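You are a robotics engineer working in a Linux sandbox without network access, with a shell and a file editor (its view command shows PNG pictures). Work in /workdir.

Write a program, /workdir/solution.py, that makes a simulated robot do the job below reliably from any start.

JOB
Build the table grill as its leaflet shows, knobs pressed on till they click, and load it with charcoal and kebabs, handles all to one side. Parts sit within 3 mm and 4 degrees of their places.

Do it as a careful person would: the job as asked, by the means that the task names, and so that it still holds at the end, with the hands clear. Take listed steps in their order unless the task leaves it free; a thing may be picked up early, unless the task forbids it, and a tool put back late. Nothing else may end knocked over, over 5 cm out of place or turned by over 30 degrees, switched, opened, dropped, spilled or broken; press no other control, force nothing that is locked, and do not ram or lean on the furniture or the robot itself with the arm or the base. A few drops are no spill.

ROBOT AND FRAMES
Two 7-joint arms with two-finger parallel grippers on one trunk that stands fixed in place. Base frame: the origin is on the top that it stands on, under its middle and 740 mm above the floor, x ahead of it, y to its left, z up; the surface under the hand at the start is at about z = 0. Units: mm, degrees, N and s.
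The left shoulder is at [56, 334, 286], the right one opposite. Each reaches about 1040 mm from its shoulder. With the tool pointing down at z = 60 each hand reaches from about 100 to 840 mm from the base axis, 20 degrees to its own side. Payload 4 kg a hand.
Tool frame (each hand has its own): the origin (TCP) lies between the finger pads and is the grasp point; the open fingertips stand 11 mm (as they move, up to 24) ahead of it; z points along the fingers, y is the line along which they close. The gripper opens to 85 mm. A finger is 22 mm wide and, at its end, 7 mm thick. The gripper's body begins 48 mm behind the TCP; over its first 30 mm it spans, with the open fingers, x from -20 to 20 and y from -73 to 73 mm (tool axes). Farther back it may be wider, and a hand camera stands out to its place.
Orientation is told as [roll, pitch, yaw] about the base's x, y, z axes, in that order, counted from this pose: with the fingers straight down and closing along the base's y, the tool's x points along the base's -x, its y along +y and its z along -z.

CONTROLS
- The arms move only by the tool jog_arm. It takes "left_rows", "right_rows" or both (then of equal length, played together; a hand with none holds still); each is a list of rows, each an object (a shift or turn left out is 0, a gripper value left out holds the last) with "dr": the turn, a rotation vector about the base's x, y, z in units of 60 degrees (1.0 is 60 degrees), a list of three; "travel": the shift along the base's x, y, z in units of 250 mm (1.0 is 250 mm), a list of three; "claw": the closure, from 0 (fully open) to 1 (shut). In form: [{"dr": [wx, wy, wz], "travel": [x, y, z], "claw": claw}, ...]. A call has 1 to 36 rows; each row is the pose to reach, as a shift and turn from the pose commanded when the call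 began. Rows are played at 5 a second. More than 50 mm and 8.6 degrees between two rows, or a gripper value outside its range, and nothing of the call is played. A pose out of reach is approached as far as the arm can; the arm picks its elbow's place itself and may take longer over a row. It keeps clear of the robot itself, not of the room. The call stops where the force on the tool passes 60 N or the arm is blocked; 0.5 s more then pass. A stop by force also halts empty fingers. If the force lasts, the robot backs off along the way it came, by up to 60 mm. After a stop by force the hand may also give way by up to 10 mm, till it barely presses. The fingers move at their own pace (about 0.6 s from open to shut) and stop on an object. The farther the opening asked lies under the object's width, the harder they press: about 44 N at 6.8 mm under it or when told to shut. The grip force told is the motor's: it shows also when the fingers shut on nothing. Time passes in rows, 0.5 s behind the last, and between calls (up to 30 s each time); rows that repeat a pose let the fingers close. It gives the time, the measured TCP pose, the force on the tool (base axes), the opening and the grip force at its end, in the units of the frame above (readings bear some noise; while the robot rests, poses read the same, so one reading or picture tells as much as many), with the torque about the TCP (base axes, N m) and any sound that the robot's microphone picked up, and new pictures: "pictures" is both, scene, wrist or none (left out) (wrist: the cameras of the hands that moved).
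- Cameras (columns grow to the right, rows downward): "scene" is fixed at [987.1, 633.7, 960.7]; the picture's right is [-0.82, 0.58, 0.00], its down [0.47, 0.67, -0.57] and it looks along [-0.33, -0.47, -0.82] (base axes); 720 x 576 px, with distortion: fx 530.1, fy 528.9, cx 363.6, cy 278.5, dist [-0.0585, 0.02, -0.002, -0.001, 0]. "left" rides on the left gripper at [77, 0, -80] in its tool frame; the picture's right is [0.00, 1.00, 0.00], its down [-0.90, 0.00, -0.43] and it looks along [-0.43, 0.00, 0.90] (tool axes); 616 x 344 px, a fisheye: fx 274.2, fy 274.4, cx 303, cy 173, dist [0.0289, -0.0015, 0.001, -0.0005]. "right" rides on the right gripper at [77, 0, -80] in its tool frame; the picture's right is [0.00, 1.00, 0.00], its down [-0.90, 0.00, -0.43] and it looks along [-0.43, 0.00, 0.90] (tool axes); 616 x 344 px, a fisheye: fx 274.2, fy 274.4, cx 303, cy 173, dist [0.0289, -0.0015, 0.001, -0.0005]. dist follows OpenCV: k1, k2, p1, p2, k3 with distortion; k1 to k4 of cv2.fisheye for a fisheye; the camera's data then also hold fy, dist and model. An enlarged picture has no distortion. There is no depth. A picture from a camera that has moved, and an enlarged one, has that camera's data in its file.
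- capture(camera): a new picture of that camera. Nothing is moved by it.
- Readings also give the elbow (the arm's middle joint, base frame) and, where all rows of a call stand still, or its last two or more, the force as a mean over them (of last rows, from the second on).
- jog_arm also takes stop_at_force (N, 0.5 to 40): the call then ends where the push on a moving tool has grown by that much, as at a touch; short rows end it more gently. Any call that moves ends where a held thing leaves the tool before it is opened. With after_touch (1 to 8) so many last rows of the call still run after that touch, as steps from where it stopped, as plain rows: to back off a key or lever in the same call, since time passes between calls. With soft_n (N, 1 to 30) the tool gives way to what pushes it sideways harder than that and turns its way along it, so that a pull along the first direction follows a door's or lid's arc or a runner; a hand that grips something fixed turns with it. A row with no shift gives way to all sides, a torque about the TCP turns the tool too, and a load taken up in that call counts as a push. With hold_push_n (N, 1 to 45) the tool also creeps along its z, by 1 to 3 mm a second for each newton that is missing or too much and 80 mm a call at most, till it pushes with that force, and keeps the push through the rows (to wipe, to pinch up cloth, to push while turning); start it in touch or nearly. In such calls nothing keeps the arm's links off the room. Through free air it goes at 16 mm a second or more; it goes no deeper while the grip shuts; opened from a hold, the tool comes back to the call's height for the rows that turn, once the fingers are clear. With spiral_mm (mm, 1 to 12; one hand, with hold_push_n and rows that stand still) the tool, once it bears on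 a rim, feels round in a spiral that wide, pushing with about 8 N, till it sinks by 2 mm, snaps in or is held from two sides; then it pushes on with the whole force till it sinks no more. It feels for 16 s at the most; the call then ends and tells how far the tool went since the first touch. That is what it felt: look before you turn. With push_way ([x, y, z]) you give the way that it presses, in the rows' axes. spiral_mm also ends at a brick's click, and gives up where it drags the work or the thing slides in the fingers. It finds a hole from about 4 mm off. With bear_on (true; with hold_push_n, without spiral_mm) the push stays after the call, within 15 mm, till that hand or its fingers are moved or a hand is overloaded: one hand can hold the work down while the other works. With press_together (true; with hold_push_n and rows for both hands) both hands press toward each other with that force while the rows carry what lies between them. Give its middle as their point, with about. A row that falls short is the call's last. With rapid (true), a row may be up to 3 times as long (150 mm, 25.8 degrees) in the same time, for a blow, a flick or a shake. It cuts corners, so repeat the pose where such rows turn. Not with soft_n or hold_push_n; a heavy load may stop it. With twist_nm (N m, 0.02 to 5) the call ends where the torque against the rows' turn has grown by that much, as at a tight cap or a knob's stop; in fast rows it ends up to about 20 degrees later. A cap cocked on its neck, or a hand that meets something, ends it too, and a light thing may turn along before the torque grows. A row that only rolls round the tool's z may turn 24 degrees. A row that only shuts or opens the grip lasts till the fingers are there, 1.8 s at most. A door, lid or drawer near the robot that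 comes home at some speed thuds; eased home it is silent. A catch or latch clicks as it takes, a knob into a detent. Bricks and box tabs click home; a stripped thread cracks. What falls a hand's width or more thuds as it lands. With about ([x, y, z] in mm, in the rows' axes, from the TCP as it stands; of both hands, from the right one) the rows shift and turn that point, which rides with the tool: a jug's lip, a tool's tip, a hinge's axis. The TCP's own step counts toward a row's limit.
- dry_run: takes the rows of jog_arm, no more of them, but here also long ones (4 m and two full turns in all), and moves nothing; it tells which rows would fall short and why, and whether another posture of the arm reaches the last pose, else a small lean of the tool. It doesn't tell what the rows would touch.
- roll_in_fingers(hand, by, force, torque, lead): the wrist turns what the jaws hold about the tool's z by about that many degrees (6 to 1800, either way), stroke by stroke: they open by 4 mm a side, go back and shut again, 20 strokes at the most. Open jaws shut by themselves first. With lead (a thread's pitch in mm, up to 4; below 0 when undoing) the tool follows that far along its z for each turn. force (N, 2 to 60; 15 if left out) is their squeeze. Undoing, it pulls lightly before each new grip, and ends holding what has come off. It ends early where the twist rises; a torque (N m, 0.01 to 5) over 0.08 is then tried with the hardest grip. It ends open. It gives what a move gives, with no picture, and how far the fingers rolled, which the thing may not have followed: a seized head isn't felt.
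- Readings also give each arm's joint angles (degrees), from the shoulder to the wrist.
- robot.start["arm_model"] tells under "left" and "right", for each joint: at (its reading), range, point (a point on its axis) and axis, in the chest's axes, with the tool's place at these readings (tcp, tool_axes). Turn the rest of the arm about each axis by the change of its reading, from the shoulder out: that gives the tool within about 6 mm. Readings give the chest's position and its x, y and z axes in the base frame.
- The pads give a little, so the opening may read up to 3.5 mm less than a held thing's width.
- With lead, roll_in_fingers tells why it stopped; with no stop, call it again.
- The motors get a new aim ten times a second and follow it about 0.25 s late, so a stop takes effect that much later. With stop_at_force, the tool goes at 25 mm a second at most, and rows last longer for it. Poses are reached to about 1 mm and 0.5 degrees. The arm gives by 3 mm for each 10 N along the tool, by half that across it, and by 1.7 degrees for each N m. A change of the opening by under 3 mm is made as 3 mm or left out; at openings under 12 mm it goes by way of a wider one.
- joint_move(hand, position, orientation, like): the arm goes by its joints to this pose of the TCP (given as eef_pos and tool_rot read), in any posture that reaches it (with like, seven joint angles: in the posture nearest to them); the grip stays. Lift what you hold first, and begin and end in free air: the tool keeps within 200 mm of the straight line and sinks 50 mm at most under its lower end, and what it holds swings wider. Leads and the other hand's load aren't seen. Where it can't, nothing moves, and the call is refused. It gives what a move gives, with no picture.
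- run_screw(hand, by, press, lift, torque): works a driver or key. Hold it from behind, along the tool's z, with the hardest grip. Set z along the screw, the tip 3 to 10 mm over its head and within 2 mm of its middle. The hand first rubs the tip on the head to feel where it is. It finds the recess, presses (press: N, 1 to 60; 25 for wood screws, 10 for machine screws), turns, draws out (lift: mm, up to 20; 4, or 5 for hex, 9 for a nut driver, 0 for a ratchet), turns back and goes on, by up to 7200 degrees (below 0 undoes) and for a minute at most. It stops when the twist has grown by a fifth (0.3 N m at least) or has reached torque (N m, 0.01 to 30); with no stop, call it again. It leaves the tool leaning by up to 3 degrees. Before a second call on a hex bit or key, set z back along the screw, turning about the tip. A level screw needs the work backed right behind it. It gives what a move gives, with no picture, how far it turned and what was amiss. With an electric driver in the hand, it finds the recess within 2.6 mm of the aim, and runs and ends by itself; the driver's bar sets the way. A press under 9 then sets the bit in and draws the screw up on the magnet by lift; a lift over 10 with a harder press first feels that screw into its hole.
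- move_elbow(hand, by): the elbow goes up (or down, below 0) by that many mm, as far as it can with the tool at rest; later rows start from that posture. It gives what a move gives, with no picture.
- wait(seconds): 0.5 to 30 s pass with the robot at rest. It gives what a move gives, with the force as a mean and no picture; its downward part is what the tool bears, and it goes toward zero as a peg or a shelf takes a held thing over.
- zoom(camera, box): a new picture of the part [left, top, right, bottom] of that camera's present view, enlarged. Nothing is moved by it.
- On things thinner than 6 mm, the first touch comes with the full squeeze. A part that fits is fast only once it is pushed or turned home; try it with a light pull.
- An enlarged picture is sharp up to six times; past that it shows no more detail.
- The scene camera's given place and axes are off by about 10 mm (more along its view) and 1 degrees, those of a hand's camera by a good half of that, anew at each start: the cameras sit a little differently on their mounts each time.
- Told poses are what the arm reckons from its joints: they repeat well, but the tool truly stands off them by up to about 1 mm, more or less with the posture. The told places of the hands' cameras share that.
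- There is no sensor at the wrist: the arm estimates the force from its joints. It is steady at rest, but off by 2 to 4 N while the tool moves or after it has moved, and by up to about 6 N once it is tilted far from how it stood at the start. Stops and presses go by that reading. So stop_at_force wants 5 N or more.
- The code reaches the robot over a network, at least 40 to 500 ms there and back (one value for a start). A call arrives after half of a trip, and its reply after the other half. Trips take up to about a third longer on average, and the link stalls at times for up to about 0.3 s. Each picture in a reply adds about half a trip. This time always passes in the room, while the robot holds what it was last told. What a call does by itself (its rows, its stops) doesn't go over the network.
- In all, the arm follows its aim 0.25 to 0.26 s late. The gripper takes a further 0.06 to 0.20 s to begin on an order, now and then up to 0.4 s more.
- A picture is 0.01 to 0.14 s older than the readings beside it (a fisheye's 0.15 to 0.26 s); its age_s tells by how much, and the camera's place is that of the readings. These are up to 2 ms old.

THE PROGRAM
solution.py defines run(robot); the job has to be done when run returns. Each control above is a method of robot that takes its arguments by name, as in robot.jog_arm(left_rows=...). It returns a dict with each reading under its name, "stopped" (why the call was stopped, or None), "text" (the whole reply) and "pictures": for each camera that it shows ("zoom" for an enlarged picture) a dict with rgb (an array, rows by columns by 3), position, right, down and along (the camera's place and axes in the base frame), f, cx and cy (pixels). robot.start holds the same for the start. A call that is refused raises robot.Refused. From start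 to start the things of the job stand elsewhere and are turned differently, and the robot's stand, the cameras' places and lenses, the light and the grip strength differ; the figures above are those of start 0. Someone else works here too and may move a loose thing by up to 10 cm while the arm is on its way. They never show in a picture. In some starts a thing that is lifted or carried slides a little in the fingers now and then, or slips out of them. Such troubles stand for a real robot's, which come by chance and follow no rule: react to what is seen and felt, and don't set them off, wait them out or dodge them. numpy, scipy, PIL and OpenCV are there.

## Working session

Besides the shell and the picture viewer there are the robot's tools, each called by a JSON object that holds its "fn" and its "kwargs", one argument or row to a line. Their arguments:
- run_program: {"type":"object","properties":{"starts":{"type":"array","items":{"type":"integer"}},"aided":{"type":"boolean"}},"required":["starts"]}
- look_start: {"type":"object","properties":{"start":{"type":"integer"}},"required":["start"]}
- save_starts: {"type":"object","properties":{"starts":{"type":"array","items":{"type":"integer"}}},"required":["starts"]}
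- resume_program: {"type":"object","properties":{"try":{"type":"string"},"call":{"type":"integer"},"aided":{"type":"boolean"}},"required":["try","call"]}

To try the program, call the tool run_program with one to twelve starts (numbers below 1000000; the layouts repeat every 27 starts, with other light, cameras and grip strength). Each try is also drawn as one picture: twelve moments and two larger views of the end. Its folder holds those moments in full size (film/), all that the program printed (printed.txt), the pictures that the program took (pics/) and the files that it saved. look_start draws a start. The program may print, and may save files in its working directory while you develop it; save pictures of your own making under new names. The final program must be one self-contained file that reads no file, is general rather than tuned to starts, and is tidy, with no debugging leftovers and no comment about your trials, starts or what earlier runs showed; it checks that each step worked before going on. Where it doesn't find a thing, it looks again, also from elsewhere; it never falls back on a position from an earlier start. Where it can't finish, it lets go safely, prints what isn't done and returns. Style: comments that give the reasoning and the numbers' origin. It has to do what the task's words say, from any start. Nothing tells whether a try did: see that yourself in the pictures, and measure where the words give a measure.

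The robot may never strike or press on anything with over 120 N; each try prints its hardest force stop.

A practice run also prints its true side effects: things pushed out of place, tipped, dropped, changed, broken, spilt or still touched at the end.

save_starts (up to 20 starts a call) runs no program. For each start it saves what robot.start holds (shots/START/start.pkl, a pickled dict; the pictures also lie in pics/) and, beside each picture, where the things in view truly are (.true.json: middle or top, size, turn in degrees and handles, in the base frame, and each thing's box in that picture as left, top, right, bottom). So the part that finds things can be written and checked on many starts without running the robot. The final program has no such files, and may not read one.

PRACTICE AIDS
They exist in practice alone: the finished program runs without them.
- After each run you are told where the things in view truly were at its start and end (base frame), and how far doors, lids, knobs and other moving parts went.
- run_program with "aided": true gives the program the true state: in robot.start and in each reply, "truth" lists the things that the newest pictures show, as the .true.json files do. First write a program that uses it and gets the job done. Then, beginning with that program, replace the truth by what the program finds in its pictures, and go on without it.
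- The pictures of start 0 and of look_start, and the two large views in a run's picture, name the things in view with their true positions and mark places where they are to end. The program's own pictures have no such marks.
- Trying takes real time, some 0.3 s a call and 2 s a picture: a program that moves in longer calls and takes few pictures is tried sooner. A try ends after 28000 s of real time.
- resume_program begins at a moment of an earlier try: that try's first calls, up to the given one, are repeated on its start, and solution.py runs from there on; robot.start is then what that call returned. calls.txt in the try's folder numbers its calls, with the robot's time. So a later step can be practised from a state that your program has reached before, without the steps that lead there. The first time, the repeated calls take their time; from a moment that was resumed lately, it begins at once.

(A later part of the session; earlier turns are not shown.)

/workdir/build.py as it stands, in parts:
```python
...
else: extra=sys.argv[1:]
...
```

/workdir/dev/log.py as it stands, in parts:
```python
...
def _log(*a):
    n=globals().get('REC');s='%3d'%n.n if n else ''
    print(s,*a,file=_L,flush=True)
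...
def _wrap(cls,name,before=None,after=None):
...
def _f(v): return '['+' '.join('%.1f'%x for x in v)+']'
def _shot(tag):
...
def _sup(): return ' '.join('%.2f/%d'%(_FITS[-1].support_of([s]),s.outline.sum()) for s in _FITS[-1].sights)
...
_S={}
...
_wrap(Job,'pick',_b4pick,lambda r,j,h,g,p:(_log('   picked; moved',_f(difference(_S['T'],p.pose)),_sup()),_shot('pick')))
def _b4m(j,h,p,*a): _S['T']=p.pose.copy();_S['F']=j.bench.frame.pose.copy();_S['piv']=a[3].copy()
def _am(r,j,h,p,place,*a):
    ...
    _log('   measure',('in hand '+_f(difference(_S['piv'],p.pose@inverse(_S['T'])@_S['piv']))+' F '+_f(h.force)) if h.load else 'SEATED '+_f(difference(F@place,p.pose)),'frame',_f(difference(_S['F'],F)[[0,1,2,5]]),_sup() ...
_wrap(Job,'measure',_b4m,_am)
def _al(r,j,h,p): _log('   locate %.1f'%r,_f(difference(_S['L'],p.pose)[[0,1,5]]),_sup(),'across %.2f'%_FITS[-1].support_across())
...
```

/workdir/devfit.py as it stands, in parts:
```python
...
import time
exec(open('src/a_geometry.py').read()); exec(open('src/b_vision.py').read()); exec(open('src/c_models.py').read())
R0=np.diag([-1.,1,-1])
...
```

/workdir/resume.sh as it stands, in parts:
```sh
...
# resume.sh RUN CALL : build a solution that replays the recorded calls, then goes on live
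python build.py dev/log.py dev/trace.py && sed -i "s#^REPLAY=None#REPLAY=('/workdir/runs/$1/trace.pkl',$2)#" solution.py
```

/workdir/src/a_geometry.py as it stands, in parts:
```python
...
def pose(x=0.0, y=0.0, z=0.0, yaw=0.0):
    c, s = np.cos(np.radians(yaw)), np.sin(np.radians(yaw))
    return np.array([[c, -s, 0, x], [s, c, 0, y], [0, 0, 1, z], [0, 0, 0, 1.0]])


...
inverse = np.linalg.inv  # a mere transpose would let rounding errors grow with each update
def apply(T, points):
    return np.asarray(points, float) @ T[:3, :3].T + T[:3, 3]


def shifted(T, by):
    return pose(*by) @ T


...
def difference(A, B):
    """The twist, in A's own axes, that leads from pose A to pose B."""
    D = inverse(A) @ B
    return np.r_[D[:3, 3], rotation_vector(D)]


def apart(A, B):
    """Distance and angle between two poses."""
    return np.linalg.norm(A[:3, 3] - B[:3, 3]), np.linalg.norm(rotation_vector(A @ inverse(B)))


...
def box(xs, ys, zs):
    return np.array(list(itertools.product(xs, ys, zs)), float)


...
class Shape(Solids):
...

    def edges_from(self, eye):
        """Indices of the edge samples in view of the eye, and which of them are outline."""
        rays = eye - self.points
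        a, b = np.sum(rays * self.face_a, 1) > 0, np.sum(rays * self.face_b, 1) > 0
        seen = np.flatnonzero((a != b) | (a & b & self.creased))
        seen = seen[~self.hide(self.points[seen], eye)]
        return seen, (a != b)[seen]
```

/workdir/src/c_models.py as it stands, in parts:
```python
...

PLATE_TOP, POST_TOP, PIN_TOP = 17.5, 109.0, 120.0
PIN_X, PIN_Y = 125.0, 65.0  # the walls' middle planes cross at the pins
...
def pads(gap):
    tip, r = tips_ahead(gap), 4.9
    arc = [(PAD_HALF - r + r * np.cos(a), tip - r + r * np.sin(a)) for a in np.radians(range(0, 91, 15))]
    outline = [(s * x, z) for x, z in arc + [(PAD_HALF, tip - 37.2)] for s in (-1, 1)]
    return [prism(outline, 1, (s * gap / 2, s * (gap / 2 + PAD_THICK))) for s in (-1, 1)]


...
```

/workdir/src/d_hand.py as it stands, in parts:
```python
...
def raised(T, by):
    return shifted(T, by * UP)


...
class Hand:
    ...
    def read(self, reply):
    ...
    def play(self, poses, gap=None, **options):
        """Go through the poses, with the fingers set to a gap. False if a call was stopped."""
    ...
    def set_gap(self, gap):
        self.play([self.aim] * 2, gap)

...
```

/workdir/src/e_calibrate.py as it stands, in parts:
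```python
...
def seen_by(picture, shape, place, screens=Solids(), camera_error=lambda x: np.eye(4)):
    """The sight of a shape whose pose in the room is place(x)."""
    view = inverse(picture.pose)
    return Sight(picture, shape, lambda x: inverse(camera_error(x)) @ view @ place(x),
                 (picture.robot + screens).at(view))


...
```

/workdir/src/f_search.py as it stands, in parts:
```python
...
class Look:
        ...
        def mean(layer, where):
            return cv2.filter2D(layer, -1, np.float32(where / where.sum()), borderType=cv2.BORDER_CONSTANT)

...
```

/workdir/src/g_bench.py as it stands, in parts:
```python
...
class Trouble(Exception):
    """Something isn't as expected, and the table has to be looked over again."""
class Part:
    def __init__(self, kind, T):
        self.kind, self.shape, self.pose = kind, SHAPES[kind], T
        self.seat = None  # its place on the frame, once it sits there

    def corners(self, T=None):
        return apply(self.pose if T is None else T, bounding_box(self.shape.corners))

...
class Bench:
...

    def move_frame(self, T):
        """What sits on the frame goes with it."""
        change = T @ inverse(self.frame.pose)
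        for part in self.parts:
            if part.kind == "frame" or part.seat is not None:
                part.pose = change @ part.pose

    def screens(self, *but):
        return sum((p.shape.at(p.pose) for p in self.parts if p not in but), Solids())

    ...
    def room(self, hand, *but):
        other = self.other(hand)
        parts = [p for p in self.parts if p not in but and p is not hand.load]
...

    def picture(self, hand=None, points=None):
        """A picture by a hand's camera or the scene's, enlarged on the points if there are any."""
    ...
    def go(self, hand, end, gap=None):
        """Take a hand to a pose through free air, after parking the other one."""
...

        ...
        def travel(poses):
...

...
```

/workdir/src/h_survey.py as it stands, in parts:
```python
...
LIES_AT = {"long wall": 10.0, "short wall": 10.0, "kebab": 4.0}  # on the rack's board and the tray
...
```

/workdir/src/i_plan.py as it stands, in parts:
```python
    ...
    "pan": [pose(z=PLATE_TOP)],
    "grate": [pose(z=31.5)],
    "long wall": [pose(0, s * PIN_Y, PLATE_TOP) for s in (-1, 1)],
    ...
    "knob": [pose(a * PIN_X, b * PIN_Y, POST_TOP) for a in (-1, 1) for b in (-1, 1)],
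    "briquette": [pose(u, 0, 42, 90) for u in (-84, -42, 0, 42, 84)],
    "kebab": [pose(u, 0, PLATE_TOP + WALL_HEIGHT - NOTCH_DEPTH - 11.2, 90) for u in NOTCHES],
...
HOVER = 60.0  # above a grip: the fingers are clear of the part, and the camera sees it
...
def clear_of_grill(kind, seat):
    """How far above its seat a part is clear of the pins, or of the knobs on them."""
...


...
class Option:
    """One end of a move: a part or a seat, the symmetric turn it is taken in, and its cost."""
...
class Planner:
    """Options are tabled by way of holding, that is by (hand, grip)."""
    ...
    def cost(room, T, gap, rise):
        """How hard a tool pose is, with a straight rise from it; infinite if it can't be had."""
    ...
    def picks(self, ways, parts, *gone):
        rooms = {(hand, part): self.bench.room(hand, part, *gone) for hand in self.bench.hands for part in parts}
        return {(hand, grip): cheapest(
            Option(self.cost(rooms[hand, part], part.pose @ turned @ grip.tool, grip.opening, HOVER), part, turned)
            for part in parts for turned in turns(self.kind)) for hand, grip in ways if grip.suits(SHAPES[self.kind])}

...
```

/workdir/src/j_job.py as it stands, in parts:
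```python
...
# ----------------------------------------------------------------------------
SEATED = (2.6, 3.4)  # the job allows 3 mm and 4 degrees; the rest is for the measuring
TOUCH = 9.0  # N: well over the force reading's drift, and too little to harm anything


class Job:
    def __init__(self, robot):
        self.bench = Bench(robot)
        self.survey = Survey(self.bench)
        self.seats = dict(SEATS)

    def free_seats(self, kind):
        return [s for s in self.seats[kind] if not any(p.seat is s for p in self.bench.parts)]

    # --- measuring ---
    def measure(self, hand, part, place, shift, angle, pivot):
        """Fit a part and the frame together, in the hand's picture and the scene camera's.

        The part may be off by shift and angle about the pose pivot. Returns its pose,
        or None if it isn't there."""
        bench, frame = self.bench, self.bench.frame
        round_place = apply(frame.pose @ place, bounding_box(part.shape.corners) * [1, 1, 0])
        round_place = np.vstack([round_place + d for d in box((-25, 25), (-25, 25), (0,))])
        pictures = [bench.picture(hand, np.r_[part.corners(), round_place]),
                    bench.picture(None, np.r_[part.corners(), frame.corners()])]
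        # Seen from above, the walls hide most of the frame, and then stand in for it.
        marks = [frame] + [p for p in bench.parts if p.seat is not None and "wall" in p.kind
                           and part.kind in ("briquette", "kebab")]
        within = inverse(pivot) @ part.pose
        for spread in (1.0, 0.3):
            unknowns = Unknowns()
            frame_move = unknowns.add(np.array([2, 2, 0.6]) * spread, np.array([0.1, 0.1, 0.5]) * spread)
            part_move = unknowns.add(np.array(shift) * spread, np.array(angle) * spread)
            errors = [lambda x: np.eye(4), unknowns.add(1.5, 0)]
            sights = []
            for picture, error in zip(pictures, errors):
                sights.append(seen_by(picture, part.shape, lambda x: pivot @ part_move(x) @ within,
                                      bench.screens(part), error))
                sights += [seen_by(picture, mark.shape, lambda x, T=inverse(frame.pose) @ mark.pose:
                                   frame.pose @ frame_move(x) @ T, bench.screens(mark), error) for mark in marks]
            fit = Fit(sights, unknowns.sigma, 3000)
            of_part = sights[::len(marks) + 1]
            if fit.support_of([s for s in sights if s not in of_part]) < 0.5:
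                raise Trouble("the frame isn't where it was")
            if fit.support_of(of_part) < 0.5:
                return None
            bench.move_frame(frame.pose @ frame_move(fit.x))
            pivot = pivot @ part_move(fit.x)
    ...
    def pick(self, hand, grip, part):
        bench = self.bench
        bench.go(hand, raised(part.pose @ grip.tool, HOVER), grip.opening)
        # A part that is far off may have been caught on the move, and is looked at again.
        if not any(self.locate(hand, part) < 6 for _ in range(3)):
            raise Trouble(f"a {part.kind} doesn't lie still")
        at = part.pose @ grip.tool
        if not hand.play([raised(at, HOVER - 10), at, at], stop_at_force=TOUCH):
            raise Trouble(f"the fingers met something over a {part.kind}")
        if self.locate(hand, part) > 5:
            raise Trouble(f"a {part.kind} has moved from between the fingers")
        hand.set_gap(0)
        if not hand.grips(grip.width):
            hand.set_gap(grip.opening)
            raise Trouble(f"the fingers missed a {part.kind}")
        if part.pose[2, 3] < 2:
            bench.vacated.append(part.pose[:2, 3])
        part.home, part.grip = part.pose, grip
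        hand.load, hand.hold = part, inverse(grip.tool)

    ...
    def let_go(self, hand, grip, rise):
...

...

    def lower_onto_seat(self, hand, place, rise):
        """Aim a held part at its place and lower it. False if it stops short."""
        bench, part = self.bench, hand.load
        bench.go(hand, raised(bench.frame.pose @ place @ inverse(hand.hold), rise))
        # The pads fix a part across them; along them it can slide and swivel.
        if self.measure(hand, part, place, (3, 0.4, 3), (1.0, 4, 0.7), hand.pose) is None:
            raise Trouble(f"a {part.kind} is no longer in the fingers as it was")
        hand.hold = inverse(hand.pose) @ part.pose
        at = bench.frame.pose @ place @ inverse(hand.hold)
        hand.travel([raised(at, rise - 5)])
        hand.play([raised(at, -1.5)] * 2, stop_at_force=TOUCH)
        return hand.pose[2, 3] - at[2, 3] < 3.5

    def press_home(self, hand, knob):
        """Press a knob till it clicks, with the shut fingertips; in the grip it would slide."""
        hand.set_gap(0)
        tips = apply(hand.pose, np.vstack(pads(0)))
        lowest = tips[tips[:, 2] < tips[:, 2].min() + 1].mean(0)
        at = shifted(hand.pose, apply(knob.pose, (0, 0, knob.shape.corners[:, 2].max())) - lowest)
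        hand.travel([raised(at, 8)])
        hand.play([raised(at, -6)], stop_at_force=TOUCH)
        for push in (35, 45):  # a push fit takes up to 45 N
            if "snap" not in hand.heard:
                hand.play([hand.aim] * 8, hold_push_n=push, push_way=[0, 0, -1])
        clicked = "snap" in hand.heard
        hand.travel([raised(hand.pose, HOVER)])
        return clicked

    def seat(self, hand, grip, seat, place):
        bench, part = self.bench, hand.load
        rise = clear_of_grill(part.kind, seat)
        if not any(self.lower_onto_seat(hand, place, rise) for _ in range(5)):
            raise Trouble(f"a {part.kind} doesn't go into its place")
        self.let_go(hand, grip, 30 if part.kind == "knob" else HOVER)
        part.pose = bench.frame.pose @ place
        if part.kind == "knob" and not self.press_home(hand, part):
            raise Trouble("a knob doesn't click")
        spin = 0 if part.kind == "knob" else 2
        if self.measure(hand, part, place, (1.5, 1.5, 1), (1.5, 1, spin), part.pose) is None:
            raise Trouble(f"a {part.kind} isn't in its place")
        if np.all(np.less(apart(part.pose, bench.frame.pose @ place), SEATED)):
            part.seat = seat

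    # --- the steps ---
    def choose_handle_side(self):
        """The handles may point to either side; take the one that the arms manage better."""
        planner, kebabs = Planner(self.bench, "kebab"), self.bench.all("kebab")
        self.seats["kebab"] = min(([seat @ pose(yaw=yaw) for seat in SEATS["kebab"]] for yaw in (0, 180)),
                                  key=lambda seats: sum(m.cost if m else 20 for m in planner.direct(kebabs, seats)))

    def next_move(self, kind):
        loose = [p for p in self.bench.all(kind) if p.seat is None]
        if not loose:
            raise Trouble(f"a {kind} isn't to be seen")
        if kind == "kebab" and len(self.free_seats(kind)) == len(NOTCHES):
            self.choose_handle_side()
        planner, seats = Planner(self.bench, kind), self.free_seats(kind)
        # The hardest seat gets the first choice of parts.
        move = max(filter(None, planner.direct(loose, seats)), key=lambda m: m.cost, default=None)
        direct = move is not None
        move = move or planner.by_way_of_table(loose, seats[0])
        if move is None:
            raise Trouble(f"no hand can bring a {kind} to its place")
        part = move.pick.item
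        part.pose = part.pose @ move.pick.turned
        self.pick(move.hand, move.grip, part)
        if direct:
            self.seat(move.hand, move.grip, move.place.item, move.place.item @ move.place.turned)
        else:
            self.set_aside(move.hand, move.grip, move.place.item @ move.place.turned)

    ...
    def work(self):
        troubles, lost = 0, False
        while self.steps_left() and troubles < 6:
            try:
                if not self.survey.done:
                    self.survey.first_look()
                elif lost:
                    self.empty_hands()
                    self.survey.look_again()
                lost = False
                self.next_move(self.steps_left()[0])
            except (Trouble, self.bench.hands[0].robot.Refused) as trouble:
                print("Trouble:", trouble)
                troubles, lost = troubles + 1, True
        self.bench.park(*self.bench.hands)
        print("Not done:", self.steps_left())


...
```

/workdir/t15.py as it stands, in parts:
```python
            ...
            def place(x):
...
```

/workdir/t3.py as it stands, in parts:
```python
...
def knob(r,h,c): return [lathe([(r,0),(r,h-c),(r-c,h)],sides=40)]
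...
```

View /workdir/view/a.png

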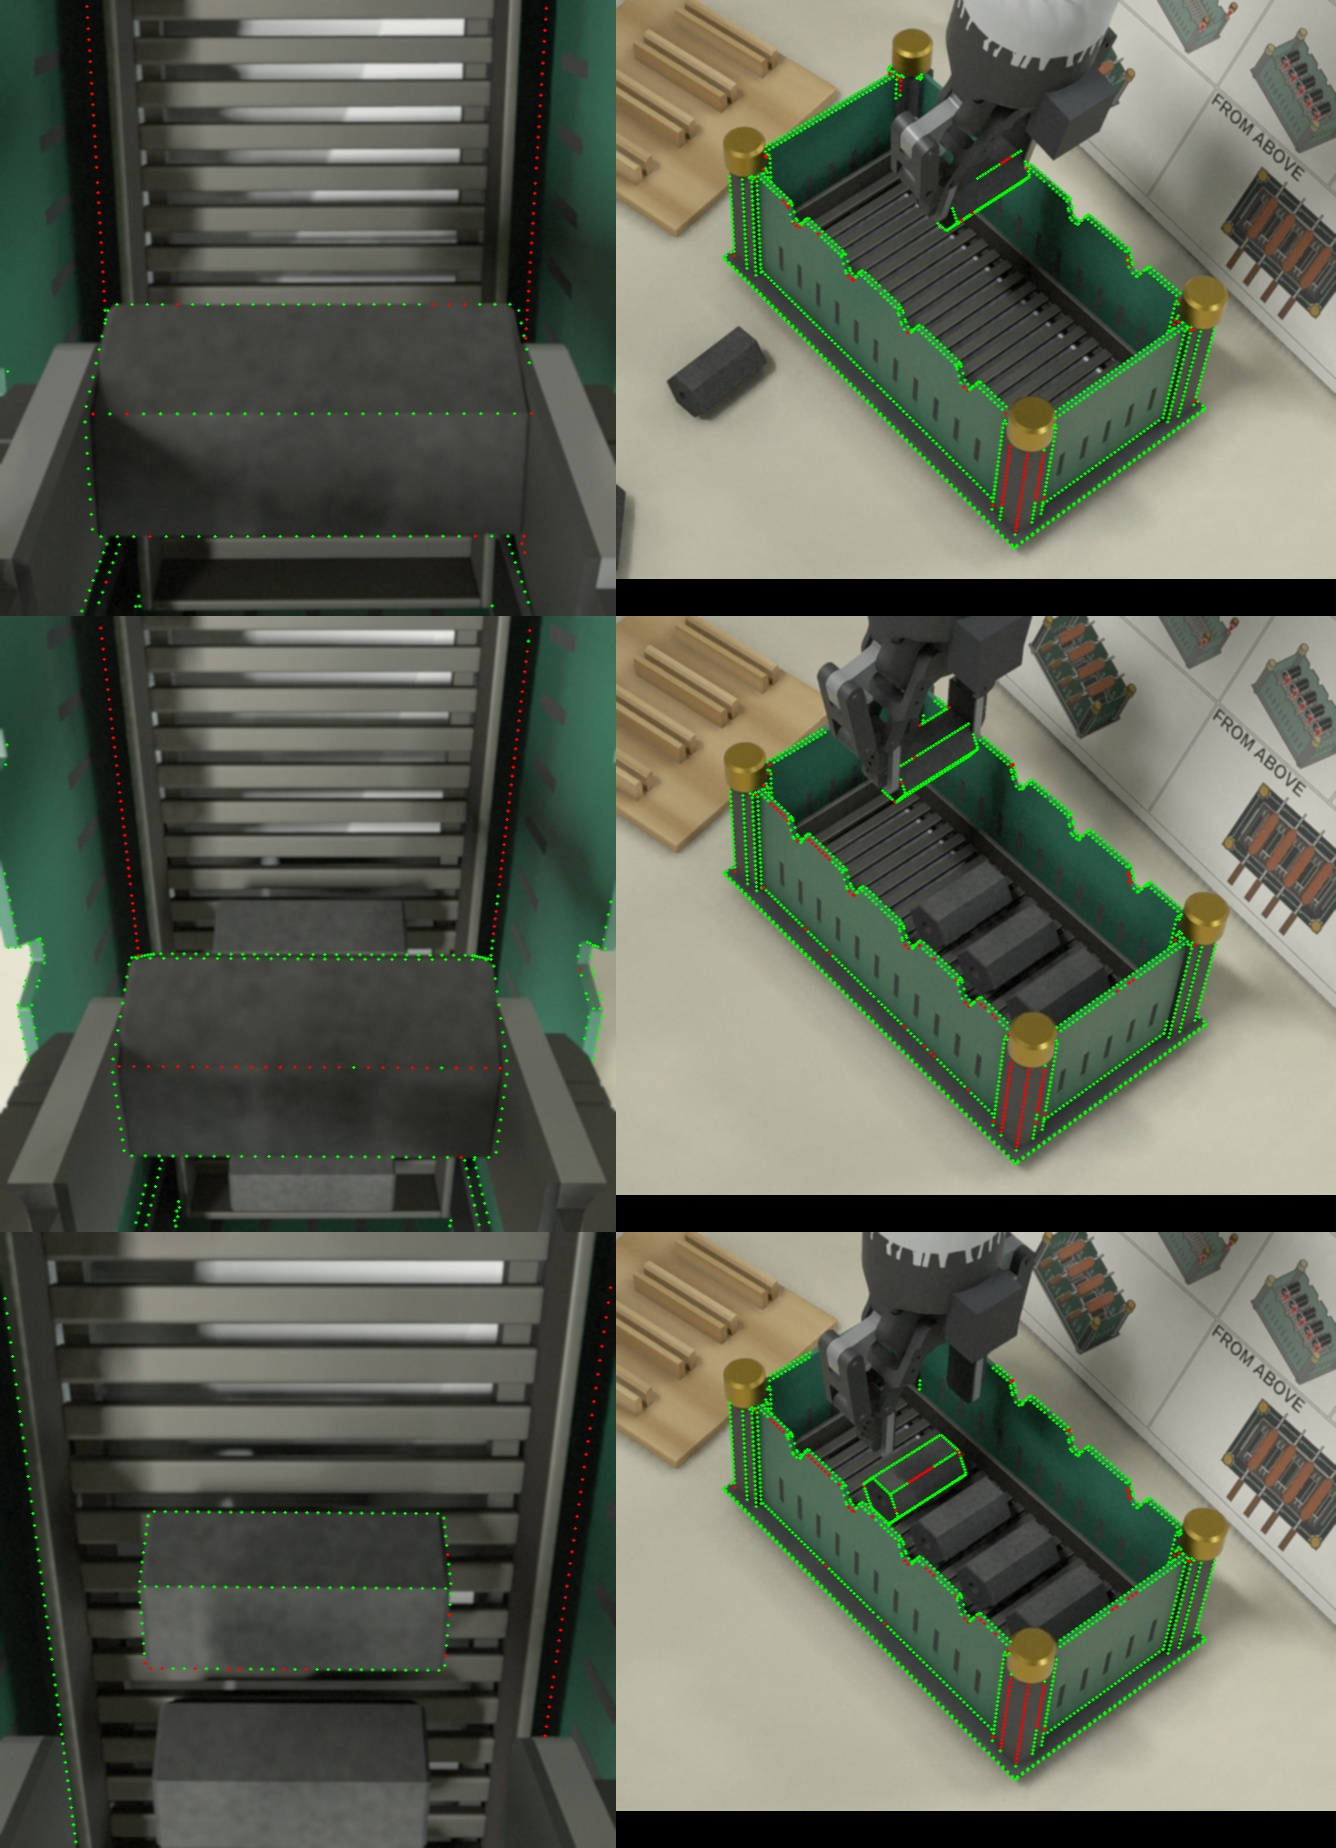

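```bash
cd /workdir && python - <<'E'
p='src/a_geometry.py';s=open(p).read()
s=s.replace('''    def edges_from(self, eye):''','''    def above(self, height):
        """The same shape with only its edges above a height."""
        top, rows = copy.copy(self), self.points[:, 2] > height
        for name in ("points", "tangents", "face_a", "face_b", "creased"):
            setattr(top, name, getattr(self, name)[rows])
        return top

    def edges_from(self, eye):''')
open(p,'w').write(s)

p='src/c_models.py';s=open(p).read()
s=s.replace("PLATE_TOP, POST_TOP, PIN_TOP = 17.5, 109.0, 120.0","PLATE_TOP, POST_TOP, PIN_TOP = 18.0, 109.0, 120.0")
open(p,'w').write(s)

p='src/g_bench.py';s=open(p).read()
s=s.replace('''    def move_frame(self, T):''','''    def on_grill(self, part):
        middle = apply(inverse(self.frame.pose), part.corners().mean(0))
        return abs(middle[0]) < PIN_X + 10 and abs(middle[1]) < PIN_Y + 10

    def opening(self, grip, part):
        """How wide to open for a part; on the grill there is little room."""
        return grip.parting if self.on_grill(part) else grip.opening

    def move_frame(self, T):''')
s=s.replace('''        self.seat = None  # its place on the frame, once it sits there
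''','''        self.seat = None  # its place on the frame, once it sits there
        self.home, self.grip = None, None  # where and how it was last taken up
''')
open(p,'w').write(s)

p='src/i_plan.py';s=open(p).read()
s=s.replace('"grate": [pose(z=31.5)]','"grate": [pose(z=32)]').replace("pose(u, 0, 42, 90)","pose(u, 0, 42.5, 90)")
s=s.replace('''            Option(self.cost(rooms[hand, part], part.pose @ turned @ grip.tool, grip.opening, HOVER), part, turned)
''','''            Option(self.cost(rooms[hand, part], part.pose @ turned @ grip.tool, self.bench.opening(grip, part), HOVER),
                   part, turned)
''')
open(p,'w').write(s)

p='src/j_job.py';s=open(p).read()
s=s.replace('''SEATED = (2.6, 3.4)  # the job allows 3 mm and 4 degrees; the rest is for the measuring
''','')
s=s.replace('''class Job:
''','''def sits_in(part, place):
    """The job allows 3 mm and 4 degrees; the rest is left for the measuring. A part's
    height is measured less well, and only tells whether it rests on something else."""
    shift = (part.pose - place)[:3, 3]
    return np.hypot(*shift[:2]) < 2.3 and abs(shift[2]) < 3 and apart(part.pose, place)[1] < 3.2


class Job:
''')
a=s.index('    def measure(');b=s.index('        within = inverse(pivot)')
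s=s[:a]+'''    def close_pictures(self, hand, part, place):
        """The hand's picture of a part and the grill round its place, and the scene camera's."""
        frame = self.bench.frame
        margin = 45 if part.kind == "briquette" else 25  # so that the nearest walls show
        x, y, z = part.corners(place).T
        near = box((x.min() - margin, x.max() + margin), (y.min() - margin, y.max() + margin), (z.min(), POST_TOP))
        return [self.bench.picture(hand, np.r_[part.corners(), apply(frame.pose, near)]),
                self.bench.picture(None, np.r_[part.corners(), frame.corners()])]

    def measure(self, pictures, part, shift, angle, pivot):
        """Fit a part and the frame together, in a hand's picture and the scene camera's.

        The part may be off by shift and angle about the pose pivot. Returns its pose,
        or None if it isn't there."""
        bench, frame = self.bench, self.bench.frame
        # Seen from above, the walls hide most of the frame, and their tops stand in for it.
        marks = [(frame, frame.shape)] + [(p, p.shape.above(60)) for p in bench.parts if p.seat is not None
                                          and "wall" in p.kind and part.kind in ("briquette", "kebab")]
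'''+s[b:]
s=s.replace('''                sights += [seen_by(picture, mark.shape, lambda x, T=inverse(frame.pose) @ mark.pose:
                                   frame.pose @ frame_move(x) @ T, bench.screens(mark), error) for mark in marks]''','''                sights += [seen_by(picture, shape, lambda x, T=inverse(frame.pose) @ mark.pose:
                                   frame.pose @ frame_move(x) @ T, bench.screens(mark), error) for mark, shape in marks]''')
s=s.replace('''        bench = self.bench
        bench.go(hand, raised(part.pose @ grip.tool, HOVER), grip.opening)''','''        bench, opening = self.bench, self.bench.opening(grip, part)
        bench.go(hand, raised(part.pose @ grip.tool, HOVER), opening)''')
s=s.replace("            hand.set_gap(grip.opening)\n","            hand.set_gap(opening)\n")
s=s.replace("        if part.pose[2, 3] < 2:\n","        if part.kind not in LIES_AT and not bench.on_grill(part):\n")
a=s.index('    def lower_onto_seat(');b=s.index('    def press_home(')
s=s[:a]+'''    def lower_onto_seat(self, hand, place, rise, aside):
        """Aim a held part at its place, or a little aside of it, and lower it. False if it stops short."""
        bench, part = self.bench, hand.load
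        bench.go(hand, raised(bench.frame.pose @ place @ inverse(hand.hold), rise))
        # The pads fix a part across them; along them it can slide and swivel.
        if self.measure(self.close_pictures(hand, part, place), part, (3, 0.4, 3), (1.0, 4, 0.7), hand.pose) is None:
            raise Trouble(f"a {part.kind} is no longer in the fingers as it was")
        hand.hold = inverse(hand.pose) @ part.pose
        at = bench.frame.pose @ pose(*aside) @ place @ inverse(hand.hold)
        hand.travel([raised(at, rise - 5)])
        hand.play([raised(at, -1)] * 2, stop_at_force=TOUCH)
        # The lowest thing to catch on is a rail, 3 mm high; a knob rests that high on its catch.
        return hand.pose[2, 3] - at[2, 3] < (6 if part.kind == "knob" else 2.8)

'''+s[b:]
a=s.index('    def press_home(');b=s.index('    # --- the steps ---')
s=s[:a]+'''    def press_home(self, hand, knob):
        """Press a knob till it clicks, with the shut fingertips; in the grip it would slide."""
        hand.set_gap(0)
        tips = apply(hand.pose, np.vstack(pads(0)))
        lowest = tips[tips[:, 2] < tips[:, 2].min() + 1].mean(0)
        at = shifted(hand.pose, apply(knob.pose, (0, 0, knob.shape.corners[:, 2].max())) - lowest)
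        hand.travel([raised(at, 8)])
        hand.play([raised(at, -6)], stop_at_force=TOUCH)
        for push in (35, 45):  # a push fit takes up to 45 N
            if "snap" not in hand.heard:
                hand.play([hand.aim] * 8, hold_push_n=push, push_way=[0, 0, -1])
        clicked = "snap" in hand.heard
        hand.travel([raised(hand.pose, HOVER)])
        return clicked

    def check(self, pictures, part, seat, place):
        """Measure a part that was let go, and note whether it sits in its place."""
        part.seat, spin = None, 0 if part.kind == "knob" else 2
        if self.measure(pictures, part, (1.5, 1.5, 1), (1.5, 1, spin), part.pose) is None:
            raise Trouble(f"a {part.kind} isn't in its place")
        if sits_in(part, self.bench.frame.pose @ place):
            part.seat, part.place = seat, place

    def seat(self, hand, grip, seat, place):
        bench, part = self.bench, hand.load
        rise = clear_of_grill(part.kind, seat)
        if not any(self.lower_onto_seat(hand, place, rise, aside)
                   for aside in ((0, 0), (0, 0), (1, 1), (-1, -1), (1, -1), (-1, 1))):
            raise Trouble(f"a {part.kind} doesn't go into its place")
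        self.let_go(hand, grip, 30 if part.kind == "knob" else HOVER)
        part.pose = bench.frame.pose @ place
        if part.kind == "knob" and not self.press_home(hand, part):
            raise Trouble("a knob doesn't click")
        self.check(self.close_pictures(hand, part, place), part, seat, place)

'''+s[b:]
s=s.replace('''        planner, seats = Planner(self.bench, kind), self.free_seats(kind)
''','''        planner, seats = Planner(self.bench, kind), self.free_seats(kind)
        # A part that lies astray on the grill would be in the others' way.
        for part in filter(self.bench.on_grill, loose):
            loose = [part]
            seats = [min(self.free_seats(kind), key=lambda s: apart(self.bench.frame.pose @ s, part.pose)[0])]
''')
s=s.replace("troubles < 6","troubles < 4")
open(p,'w').write(s)

p='dev/log.py';s=open(p).read()
a=s.index('def _b4m(');b=s.index("_wrap(Job,'measure'")
s=s[:a]+'''def _b4m(j,pics,p,*a): _S['T']=p.pose.copy();_S['F']=j.bench.frame.pose.copy();_S['piv']=a[2].copy()
def _true_off(p,place):
    tr=REC.last.get('truth',[]);fr=[t for t in tr if 'frame' in t['name']]
    c=p.corners().mean(0);near=[t for t in tr if np.linalg.norm(t['centre']-c)<12 and p.kind.split()[0][:4] in t['name']]
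    if not fr or not near: return ''
    f=pose(*fr[0]['centre'][:2],0,fr[0]['yaw']);d=apply(inverse(f),near[0]['centre'])-p.corners(place).mean(0)
    return 'TRUE '+_f(d)+' (meas '+_f(apply(inverse(_S['J'].bench.frame.pose),c)-p.corners(place).mean(0))+') tilt %s'%near[0].get('tilt')
def _am(r,j,pics,p,*a):
    F=j.bench.frame.pose;h=[h for h in j.bench.hands if h.load is p];_S['J']=j
    _log('   measure',('in hand '+_f(difference(_S['piv'],p.pose@inverse(_S['T'])@_S['piv']))+' F '+_f(h[0].force)) if h else 'SEATED '+_f(difference(F@_S['place'],p.pose))+' '+_true_off(p,_S['place']),'frame',_f(difference(_S['F'],F)[[0,1,2,5]]),_sup(),'LOST' if r is None else '');_shot('held' if h else 'seated')
_wrap(Job,'check',lambda j,pics,p,s,pl:_S.update(place=pl))
'''+s[b:]
open(p,'w').write(s)
E
python build.py dev/log.py dev/trace.py; python mock.py runs/015_start0 280 | tail -1;  grep "SEATED\|in hand" /tmp/mock/dev.log | cut -c1-250
```

```text
end of record call 185: jog_arm but recorded zoom
 60    measure in hand [0.5 -0.4 1.2 0.3 -0.0 0.0] F [2.1 -0.7 -2.4] frame [0.8 -1.7 -0.5 0.1] 0.90/102 0.79/215 0.88/121 0.89/576 
 66    measure SEATED [0.1 -0.8 0.4 0.0 0.1 -0.1] TRUE [0.0 0.0 0.0] (meas [0.1 -0.9 0.4]) tilt 0 frame [-0.1 0.5 -0.6 -0.0] 1.00/118 0.80/240 1.00/136 0.90/703 
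 75    measure in hand [-0.1 -0.3 0.6 -0.5 0.3 0.1] F [-1.2 1.5 -4.2] frame [-0.9 1.1 1.1 -0.0] 1.00/105 0.80/220 0.82/121 0.90/559 
 81    measure SEATED [-0.1 0.3 0.3 -0.0 0.0 0.2] TRUE [-0.9 1.1 -3.0] (meas [-0.1 0.3 0.3]) tilt 0 frame [-0.0 0.1 -0.1 0.0] 0.95/120 0.84/245 0.66/136 0.91/691 
 89    measure in hand [-0.7 0.2 0.9 -0.3 0.3 0.1] F [-0.1 -0.7 -2.6] frame [0.5 -0.2 -0.2 -0.1] 0.99/148 0.97/403 0.99/213 0.91/582 
 95    measure SEATED [-0.5 0.9 0.5 0.4 0.1 0.0] TRUE [-0.5 0.9 0.0] (meas [-0.4 0.6 0.5]) tilt 0 frame [-0.2 -0.5 0.5 0.0] 0.98/204 0.85/405 0.97/180 0.89/493 
104    measure in hand [1.2 0.5 0.2 0.3 -0.2 0.1] F [1.8 0.1 -2.4] frame [0.8 -0.7 -0.4 0.1] 0.99/121 0.92/252 0.94/204 0.89/585 
110    measure SEATED [0.5 -0.1 0.1 -0.2 -0.2 -0.0] TRUE [-0.5 0.2 0.0] (meas [-0.4 -0.0 0.1]) tilt 0 frame [0.3 -0.1 -0.2 -0.1] 1.00/207 0.84/288 0.97/110 0.88/489 
118    measure in hand [-0.4 -0.1 0.8 -0.0 0.4 -0.2] F [1.2 -0.6 -4.5] frame [-0.7 0.0 -0.4 -0.0] 0.96/121 0.96/150 0.98/104 0.88/482 
124    measure SEATED [0.0 0.1 0.8 -0.1 -0.3 0.0] TRUE [0.4 1.3 0.0] (meas [0.2 0.2 0.8]) tilt 0 frame [0.6 -0.3 0.5 0.0] 0.98/92 0.86/209 1.00/68 0.87/381 
133    measure in hand [1.4 0.5 -0.2 -0.2 -0.5 -0.2] F [1.8 -1.6 -2.3] frame [-0.2 0.3 -0.1 0.0] 0.99/100 0.85/228 0.96/112 0.88/412 
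139    measure SEATED [0.4 0.4 0.4 0.0 0.1 -0.2] TRUE [-0.3 -0.3 0.0] (meas [-0.3 0.4 0.4]) tilt 0 frame [0.0 -0.2 0.1 0.0] 1.00/107 0.88/212 0.95/38 0.88/389 
148    measure in hand [-1.8 0.2 0.3 0.1 1.6 0.0] F [-1.1 0.7 -0.7] frame [0.7 1.7 0.1 -0.1] 1.00/40 0.86/56 1.00/16 0.88/373 
159    measure SEATED [0.1 -0.0 0.4 0.2 -0.0 0.0]  frame [-0.3 0.1 0.0 -0.0] 1.00/40 0.81/48 1.00/40 0.89/384 
167    measure in hand [-0.3 0.0 -0.5 0.0 1.1 0.0] F [-1.4 0.8 -0.4] frame [-1.6 -0.0 -0.0 0.0] 1.00/25 0.91/65 0.96/26 0.91/416 
178    measure SEATED [-0.4 0.0 1.0 -0.1 0.3 -0.0]  frame [-0.2 0.2 0.1 0.0] 1.00/32 0.86/59 1.00/42 0.91/403 
```

{"fn": "run_program", "kwargs": {
  "starts": [0,1,2,3],
  "aided": true
}}

```text
start 0: the program ran to its end; ended at 1022 s after 519 calls; force stops 0; side effects: sigri seekh broken; sigri seekh is still touched; picture: runs/016_start0/film.png
truly, at the start (base frame, mm): black grill frame middle [524.0, 100.0, 60.0], turned 94.0 degrees; steel ash pan middle [761.0, -270.0, 10.0], turned 88.0 degrees; iron coal grate middle [460.0, 417.0, 13.0], turned 78.0 degrees; long grill wall middle [547.0, -181.0, 55.0], turned 106.0 degrees; short grill wall middle [628.0, -158.0, 55.0], turned 106.0 degrees; long grill wall middle [507.0, -192.0, 55.0], turned 106.0 degrees; short grill wall middle [588.0, -170.0, 55.0], turned 106.0 degrees; charcoal briquette middle [805.0, -66.0, 14.0], turned -49.0 degrees; charcoal briquette middle [724.0, -65.0, 14.0], turned -52.0 degrees; charcoal briquette middle [781.0, 94.0, 14.0], turned -36.0 degrees; charcoal briquette middle [662.0, 40.0, 14.0], turned -80.0 degrees; charcoal briquette middle [800.0, 182.0, 14.0], turned -27.0 degrees; seekh kebab middle [699.0, 337.0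, 16.0], turned 86.0 degrees; seekh kebab middle [702.0, 393.0, 16.0], turned 86.0 degrees; seekh kebab middle [706.0, 449.0, 16.0], turned 86.0 degrees; seekh kebab middle [710.0, 505.0, 16.0], turned 86.0 degrees
truly, at the end (base frame, mm): black grill frame middle [524.0, 100.0, 60.0], turned 94.0 degrees; steel ash pan middle [524.0, 99.0, 28.0], turned 94.0 degrees; iron coal grate middle [523.0, 100.0, 45.0], turned -86.0 degrees; long grill wall middle [588.0, 104.0, 63.0], turned 94.0 degrees; short grill wall middle [514.0, 224.0, 63.0], turned -176.0 degrees; long grill wall middle [458.0, 95.0, 63.0], turned -86.0 degrees; short grill wall middle [532.0, -26.0, 63.0], turned -176.0 degrees; charcoal briquette middle [518.0, 183.0, 56.0], turned 94.0 degrees; charcoal briquette middle [530.0, 16.0, 56.0], turned -86.0 degrees; charcoal briquette middle [527.0, 57.0, 56.0], turned -86.0 degrees; charcoal briquette middle [520.0, 142.0, 56.0], turned 95.0 degrees; charcoal briquette middle [524.0, 99.0, 56.0], turned -86.0 degrees; seekh kebab middle [390.0, 519.0, 343.0], turned 0.0 degrees; seekh kebab middle [700.0, 393.0, 16.0], turned 86.0 degrees; seekh kebab middle [706.0, 449.0, 16.0], turned 86.0 degrees; seekh kebab middle [710.0, 505.0, 16.0], turned 86.0 degrees
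Trouble: a kebab doesn't go into its place
Trouble: a kebab doesn't go into its place
Trouble: a kebab doesn't go into its place
Trouble: a kebab doesn't go into its place
Not done: ['kebab']
real 1275 s, cpu 138 s, 519 calls

start 1: the program ran to its end; ended at 1178 s after 569 calls; force stops 0; side effects: sigri seekh broken; sigri seekh is still touched; picture: runs/016_start1/film.png
truly, at the start (base frame, mm): black grill frame middle [552.0, 88.0, 60.0], turned 91.0 degrees; steel ash pan middle [733.0, -227.0, 10.0], turned 116.0 degrees; iron coal grate middle [471.0, 393.0, 13.0], turned 100.0 degrees; long grill wall middle [463.0, -226.0, 55.0], turned 91.0 degrees; short grill wall middle [547.0, -224.0, 55.0], turned 91.0 degrees; long grill wall middle [421.0, -226.0, 55.0], turned 91.0 degrees; short grill wall middle [505.0, -225.0, 55.0], turned 91.0 degrees; charcoal briquette middle [784.0, -59.0, 14.0], turned 8.0 degrees; charcoal briquette middle [742.0, 17.0, 14.0], turned 88.0 degrees; charcoal briquette middle [782.0, 97.0, 14.0], turned 76.0 degrees; charcoal briquette middle [691.0, 168.0, 14.0], turned -146.0 degrees; charcoal briquette middle [765.0, 185.0, 14.0], turned 161.0 degrees; seekh kebab middle [704.0, 285.0, 16.0], turned 92.0 degrees; seekh kebab middle [701.0, 341.0, 16.0], turned 92.0 degrees; seekh kebab middle [699.0, 397.0, 16.0], turned 92.0 degrees; seekh kebab middle [697.0, 453.0, 16.0], turned 92.0 degrees
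truly, at the end (base frame, mm): black grill frame middle [552.0, 88.0, 60.0], turned 91.0 degrees; steel ash pan middle [553.0, 87.0, 28.0], turned -89.0 degrees; iron coal grate middle [553.0, 87.0, 45.0], turned 91.0 degrees; long grill wall middle [487.0, 87.0, 63.0], turned -89.0 degrees; short grill wall middle [550.0, 213.0, 63.0], turned 1.0 degrees; long grill wall middle [618.0, 88.0, 63.0], turned 91.0 degrees; short grill wall middle [554.0, -37.0, 63.0], turned -179.0 degrees; charcoal briquette middle [553.0, 88.0, 56.0], turned 91.0 degrees; charcoal briquette middle [551.0, 172.0, 56.0], turned 91.0 degrees; charcoal briquette middle [551.0, 130.0, 56.0], turned -88.0 degrees; charcoal briquette middle [554.0, 4.0, 56.0], turned 91.0 degrees; charcoal briquette middle [553.0, 45.0, 56.0], turned 91.0 degrees; seekh kebab middle [390.0, 519.0, 352.0], turned 0.0 degrees; seekh kebab middle [573.0, 13.0, 98.0], turned 90.0 degrees; seekh kebab middle [569.0, 162.0, 98.0], turned 90.0 degrees; seekh kebab middle [570.0, 113.0, 98.0], turned 90.0 degrees
Trouble: a pan isn't where it was
Trouble: a kebab doesn't go into its place
Trouble: a kebab doesn't go into its place
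Trouble: a kebab doesn't go into its place
Not done: ['kebab']
real 1429 s, cpu 152 s, 569 calls

start 2: the program ran to its end; ended at 599 s after 240 calls; force stops 0; side effects: none; picture: runs/016_start2/film.png
truly, at the start (base frame, mm): black grill frame middle [524.0, 92.0, 60.0], turned 97.0 degrees; steel ash pan middle [754.0, -221.0, 10.0], turned -83.0 degrees; iron coal grate middle [432.0, 405.0, 13.0], turned 86.0 degrees; long grill wall middle [558.0, -266.0, 55.0], turned 96.0 degrees; short grill wall middle [642.0, -257.0, 55.0], turned 96.0 degrees; long grill wall middle [516.0, -270.0, 55.0], turned 96.0 degrees; short grill wall middle [600.0, -261.0, 55.0], turned 96.0 degrees; charcoal briquette middle [602.0, -101.0, 14.0], turned -99.0 degrees; charcoal briquette middle [666.0, 32.0, 14.0], turned 90.0 degrees; charcoal briquette middle [726.0, 214.0, 14.0], turned -8.0 degrees; charcoal briquette middle [709.0, 110.0, 14.0], turned -164.0 degrees; charcoal briquette middle [790.0, 183.0, 14.0], turned -12.0 degrees; seekh kebab middle [698.0, 336.0, 16.0], turned 92.0 degrees; seekh kebab middle [696.0, 392.0, 16.0], turned 92.0 degrees; seekh kebab middle [694.0, 448.0, 16.0], turned 92.0 degrees; seekh kebab middle [692.0, 504.0, 16.0], turned 92.0 degrees
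truly, at the end (base frame, mm): black grill frame middle [524.0, 92.0, 60.0], turned 97.0 degrees; steel ash pan middle [524.0, 92.0, 28.0], turned -83.0 degrees; iron coal grate middle [524.0, 91.0, 45.0], turned 97.0 degrees; long grill wall middle [459.0, 84.0, 63.0], turned -83.0 degrees; short grill wall middle [509.0, 216.0, 63.0], turned -173.0 degrees; long grill wall middle [588.0, 100.0, 63.0], turned -83.0 degrees; short grill wall middle [538.0, -32.0, 63.0], turned -173.0 degrees; charcoal briquette middle [602.0, -101.0, 14.0], turned -99.0 degrees; charcoal briquette middle [666.0, 32.0, 14.0], turned 90.0 degrees; charcoal briquette middle [726.0, 214.0, 14.0], turned -8.0 degrees; charcoal briquette middle [709.0, 110.0, 14.0], turned -164.0 degrees; charcoal briquette middle [790.0, 183.0, 14.0], turned -12.0 degrees; seekh kebab middle [698.0, 336.0, 16.0], turned 92.0 degrees; seekh kebab middle [696.0, 392.0, 16.0], turned 92.0 degrees; seekh kebab middle [694.0, 448.0, 16.0], turned 92.0 degrees; seekh kebab middle [692.0, 504.0, 16.0], turned 92.0 degrees
Trouble: the right arm was stopped: stopped in row 36 (right hand): the arm was blocked (upper arm on something outside); the commanded pose is now the measured one
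Trouble: the right arm was stopped: out of reach
Trouble: the right arm was stopped: stopped in row 26 (right hand): the arm was blocked (upper arm on something outside); the commanded pose is now the measured one
Trouble: a knob isn't where it was
Not done: ['knob', 'briquette', 'kebab']
real 686 s, cpu 94 s, 240 calls

start 3: the program ran to its end; ended at 741 s after 356 calls; force stops 0; side effects: none; picture: runs/016_start3/film.png
truly, at the start (base frame, mm): black grill frame middle [496.0, 108.0, 60.0], turned -91.0 degrees; steel ash pan middle [777.0, -235.0, 10.0], turned 89.0 degrees; iron coal grate middle [371.0, 387.0, 13.0], turned 168.0 degrees; long grill wall middle [547.0, -205.0, 55.0], turned 97.0 degrees; short grill wall middle [630.0, -195.0, 55.0], turned 97.0 degrees; long grill wall middle [505.0, -210.0, 55.0], turned 97.0 degrees; short grill wall middle [588.0, -200.0, 55.0], turned 97.0 degrees; charcoal briquette middle [762.0, -71.0, 14.0], turned -19.0 degrees; charcoal briquette middle [693.0, 59.0, 14.0], turned 36.0 degrees; charcoal briquette middle [774.0, 39.0, 14.0], turned 117.0 degrees; charcoal briquette middle [717.0, 223.0, 14.0], turned 116.0 degrees; charcoal briquette middle [786.0, 122.0, 14.0], turned -76.0 degrees; seekh kebab middle [697.0, 319.0, 16.0], turned 99.0 degrees; seekh kebab middle [689.0, 374.0, 16.0], turned 99.0 degrees; seekh kebab middle [680.0, 429.0, 16.0], turned 99.0 degrees; seekh kebab middle [671.0, 484.0, 16.0], turned 99.0 degrees
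truly, at the end (base frame, mm): black grill frame middle [496.0, 108.0, 60.0], turned -91.0 degrees; steel ash pan middle [497.0, 109.0, 28.0], turned 89.0 degrees; iron coal grate middle [497.0, 108.0, 45.0], turned 89.0 degrees; long grill wall middle [562.0, 106.0, 63.0], turned 89.0 degrees; short grill wall middle [494.0, -16.0, 63.0], turned 179.0 degrees; long grill wall middle [431.0, 109.0, 63.0], turned -91.0 degrees; short grill wall middle [498.0, 233.0, 63.0], turned -1.0 degrees; charcoal briquette middle [499.0, 108.0, 56.0], turned 89.0 degrees; charcoal briquette middle [496.0, 68.0, 56.0], turned -91.0 degrees; charcoal briquette middle [497.0, 193.0, 56.0], turned -91.0 degrees; charcoal briquette middle [495.0, 24.0, 56.0], turned 89.0 degrees; charcoal briquette middle [497.0, 151.0, 56.0], turned -92.0 degrees; seekh kebab middle [517.0, 133.0, 98.0], turned 90.0 degrees; seekh kebab middle [518.0, 182.0, 98.0], turned 89.0 degrees; seekh kebab middle [515.0, 33.0, 98.0], turned 88.0 degrees; seekh kebab middle [516.0, 83.0, 98.0], turned 88.0 degrees
Not done: []
real 924 s, cpu 93 s, 356 calls
```

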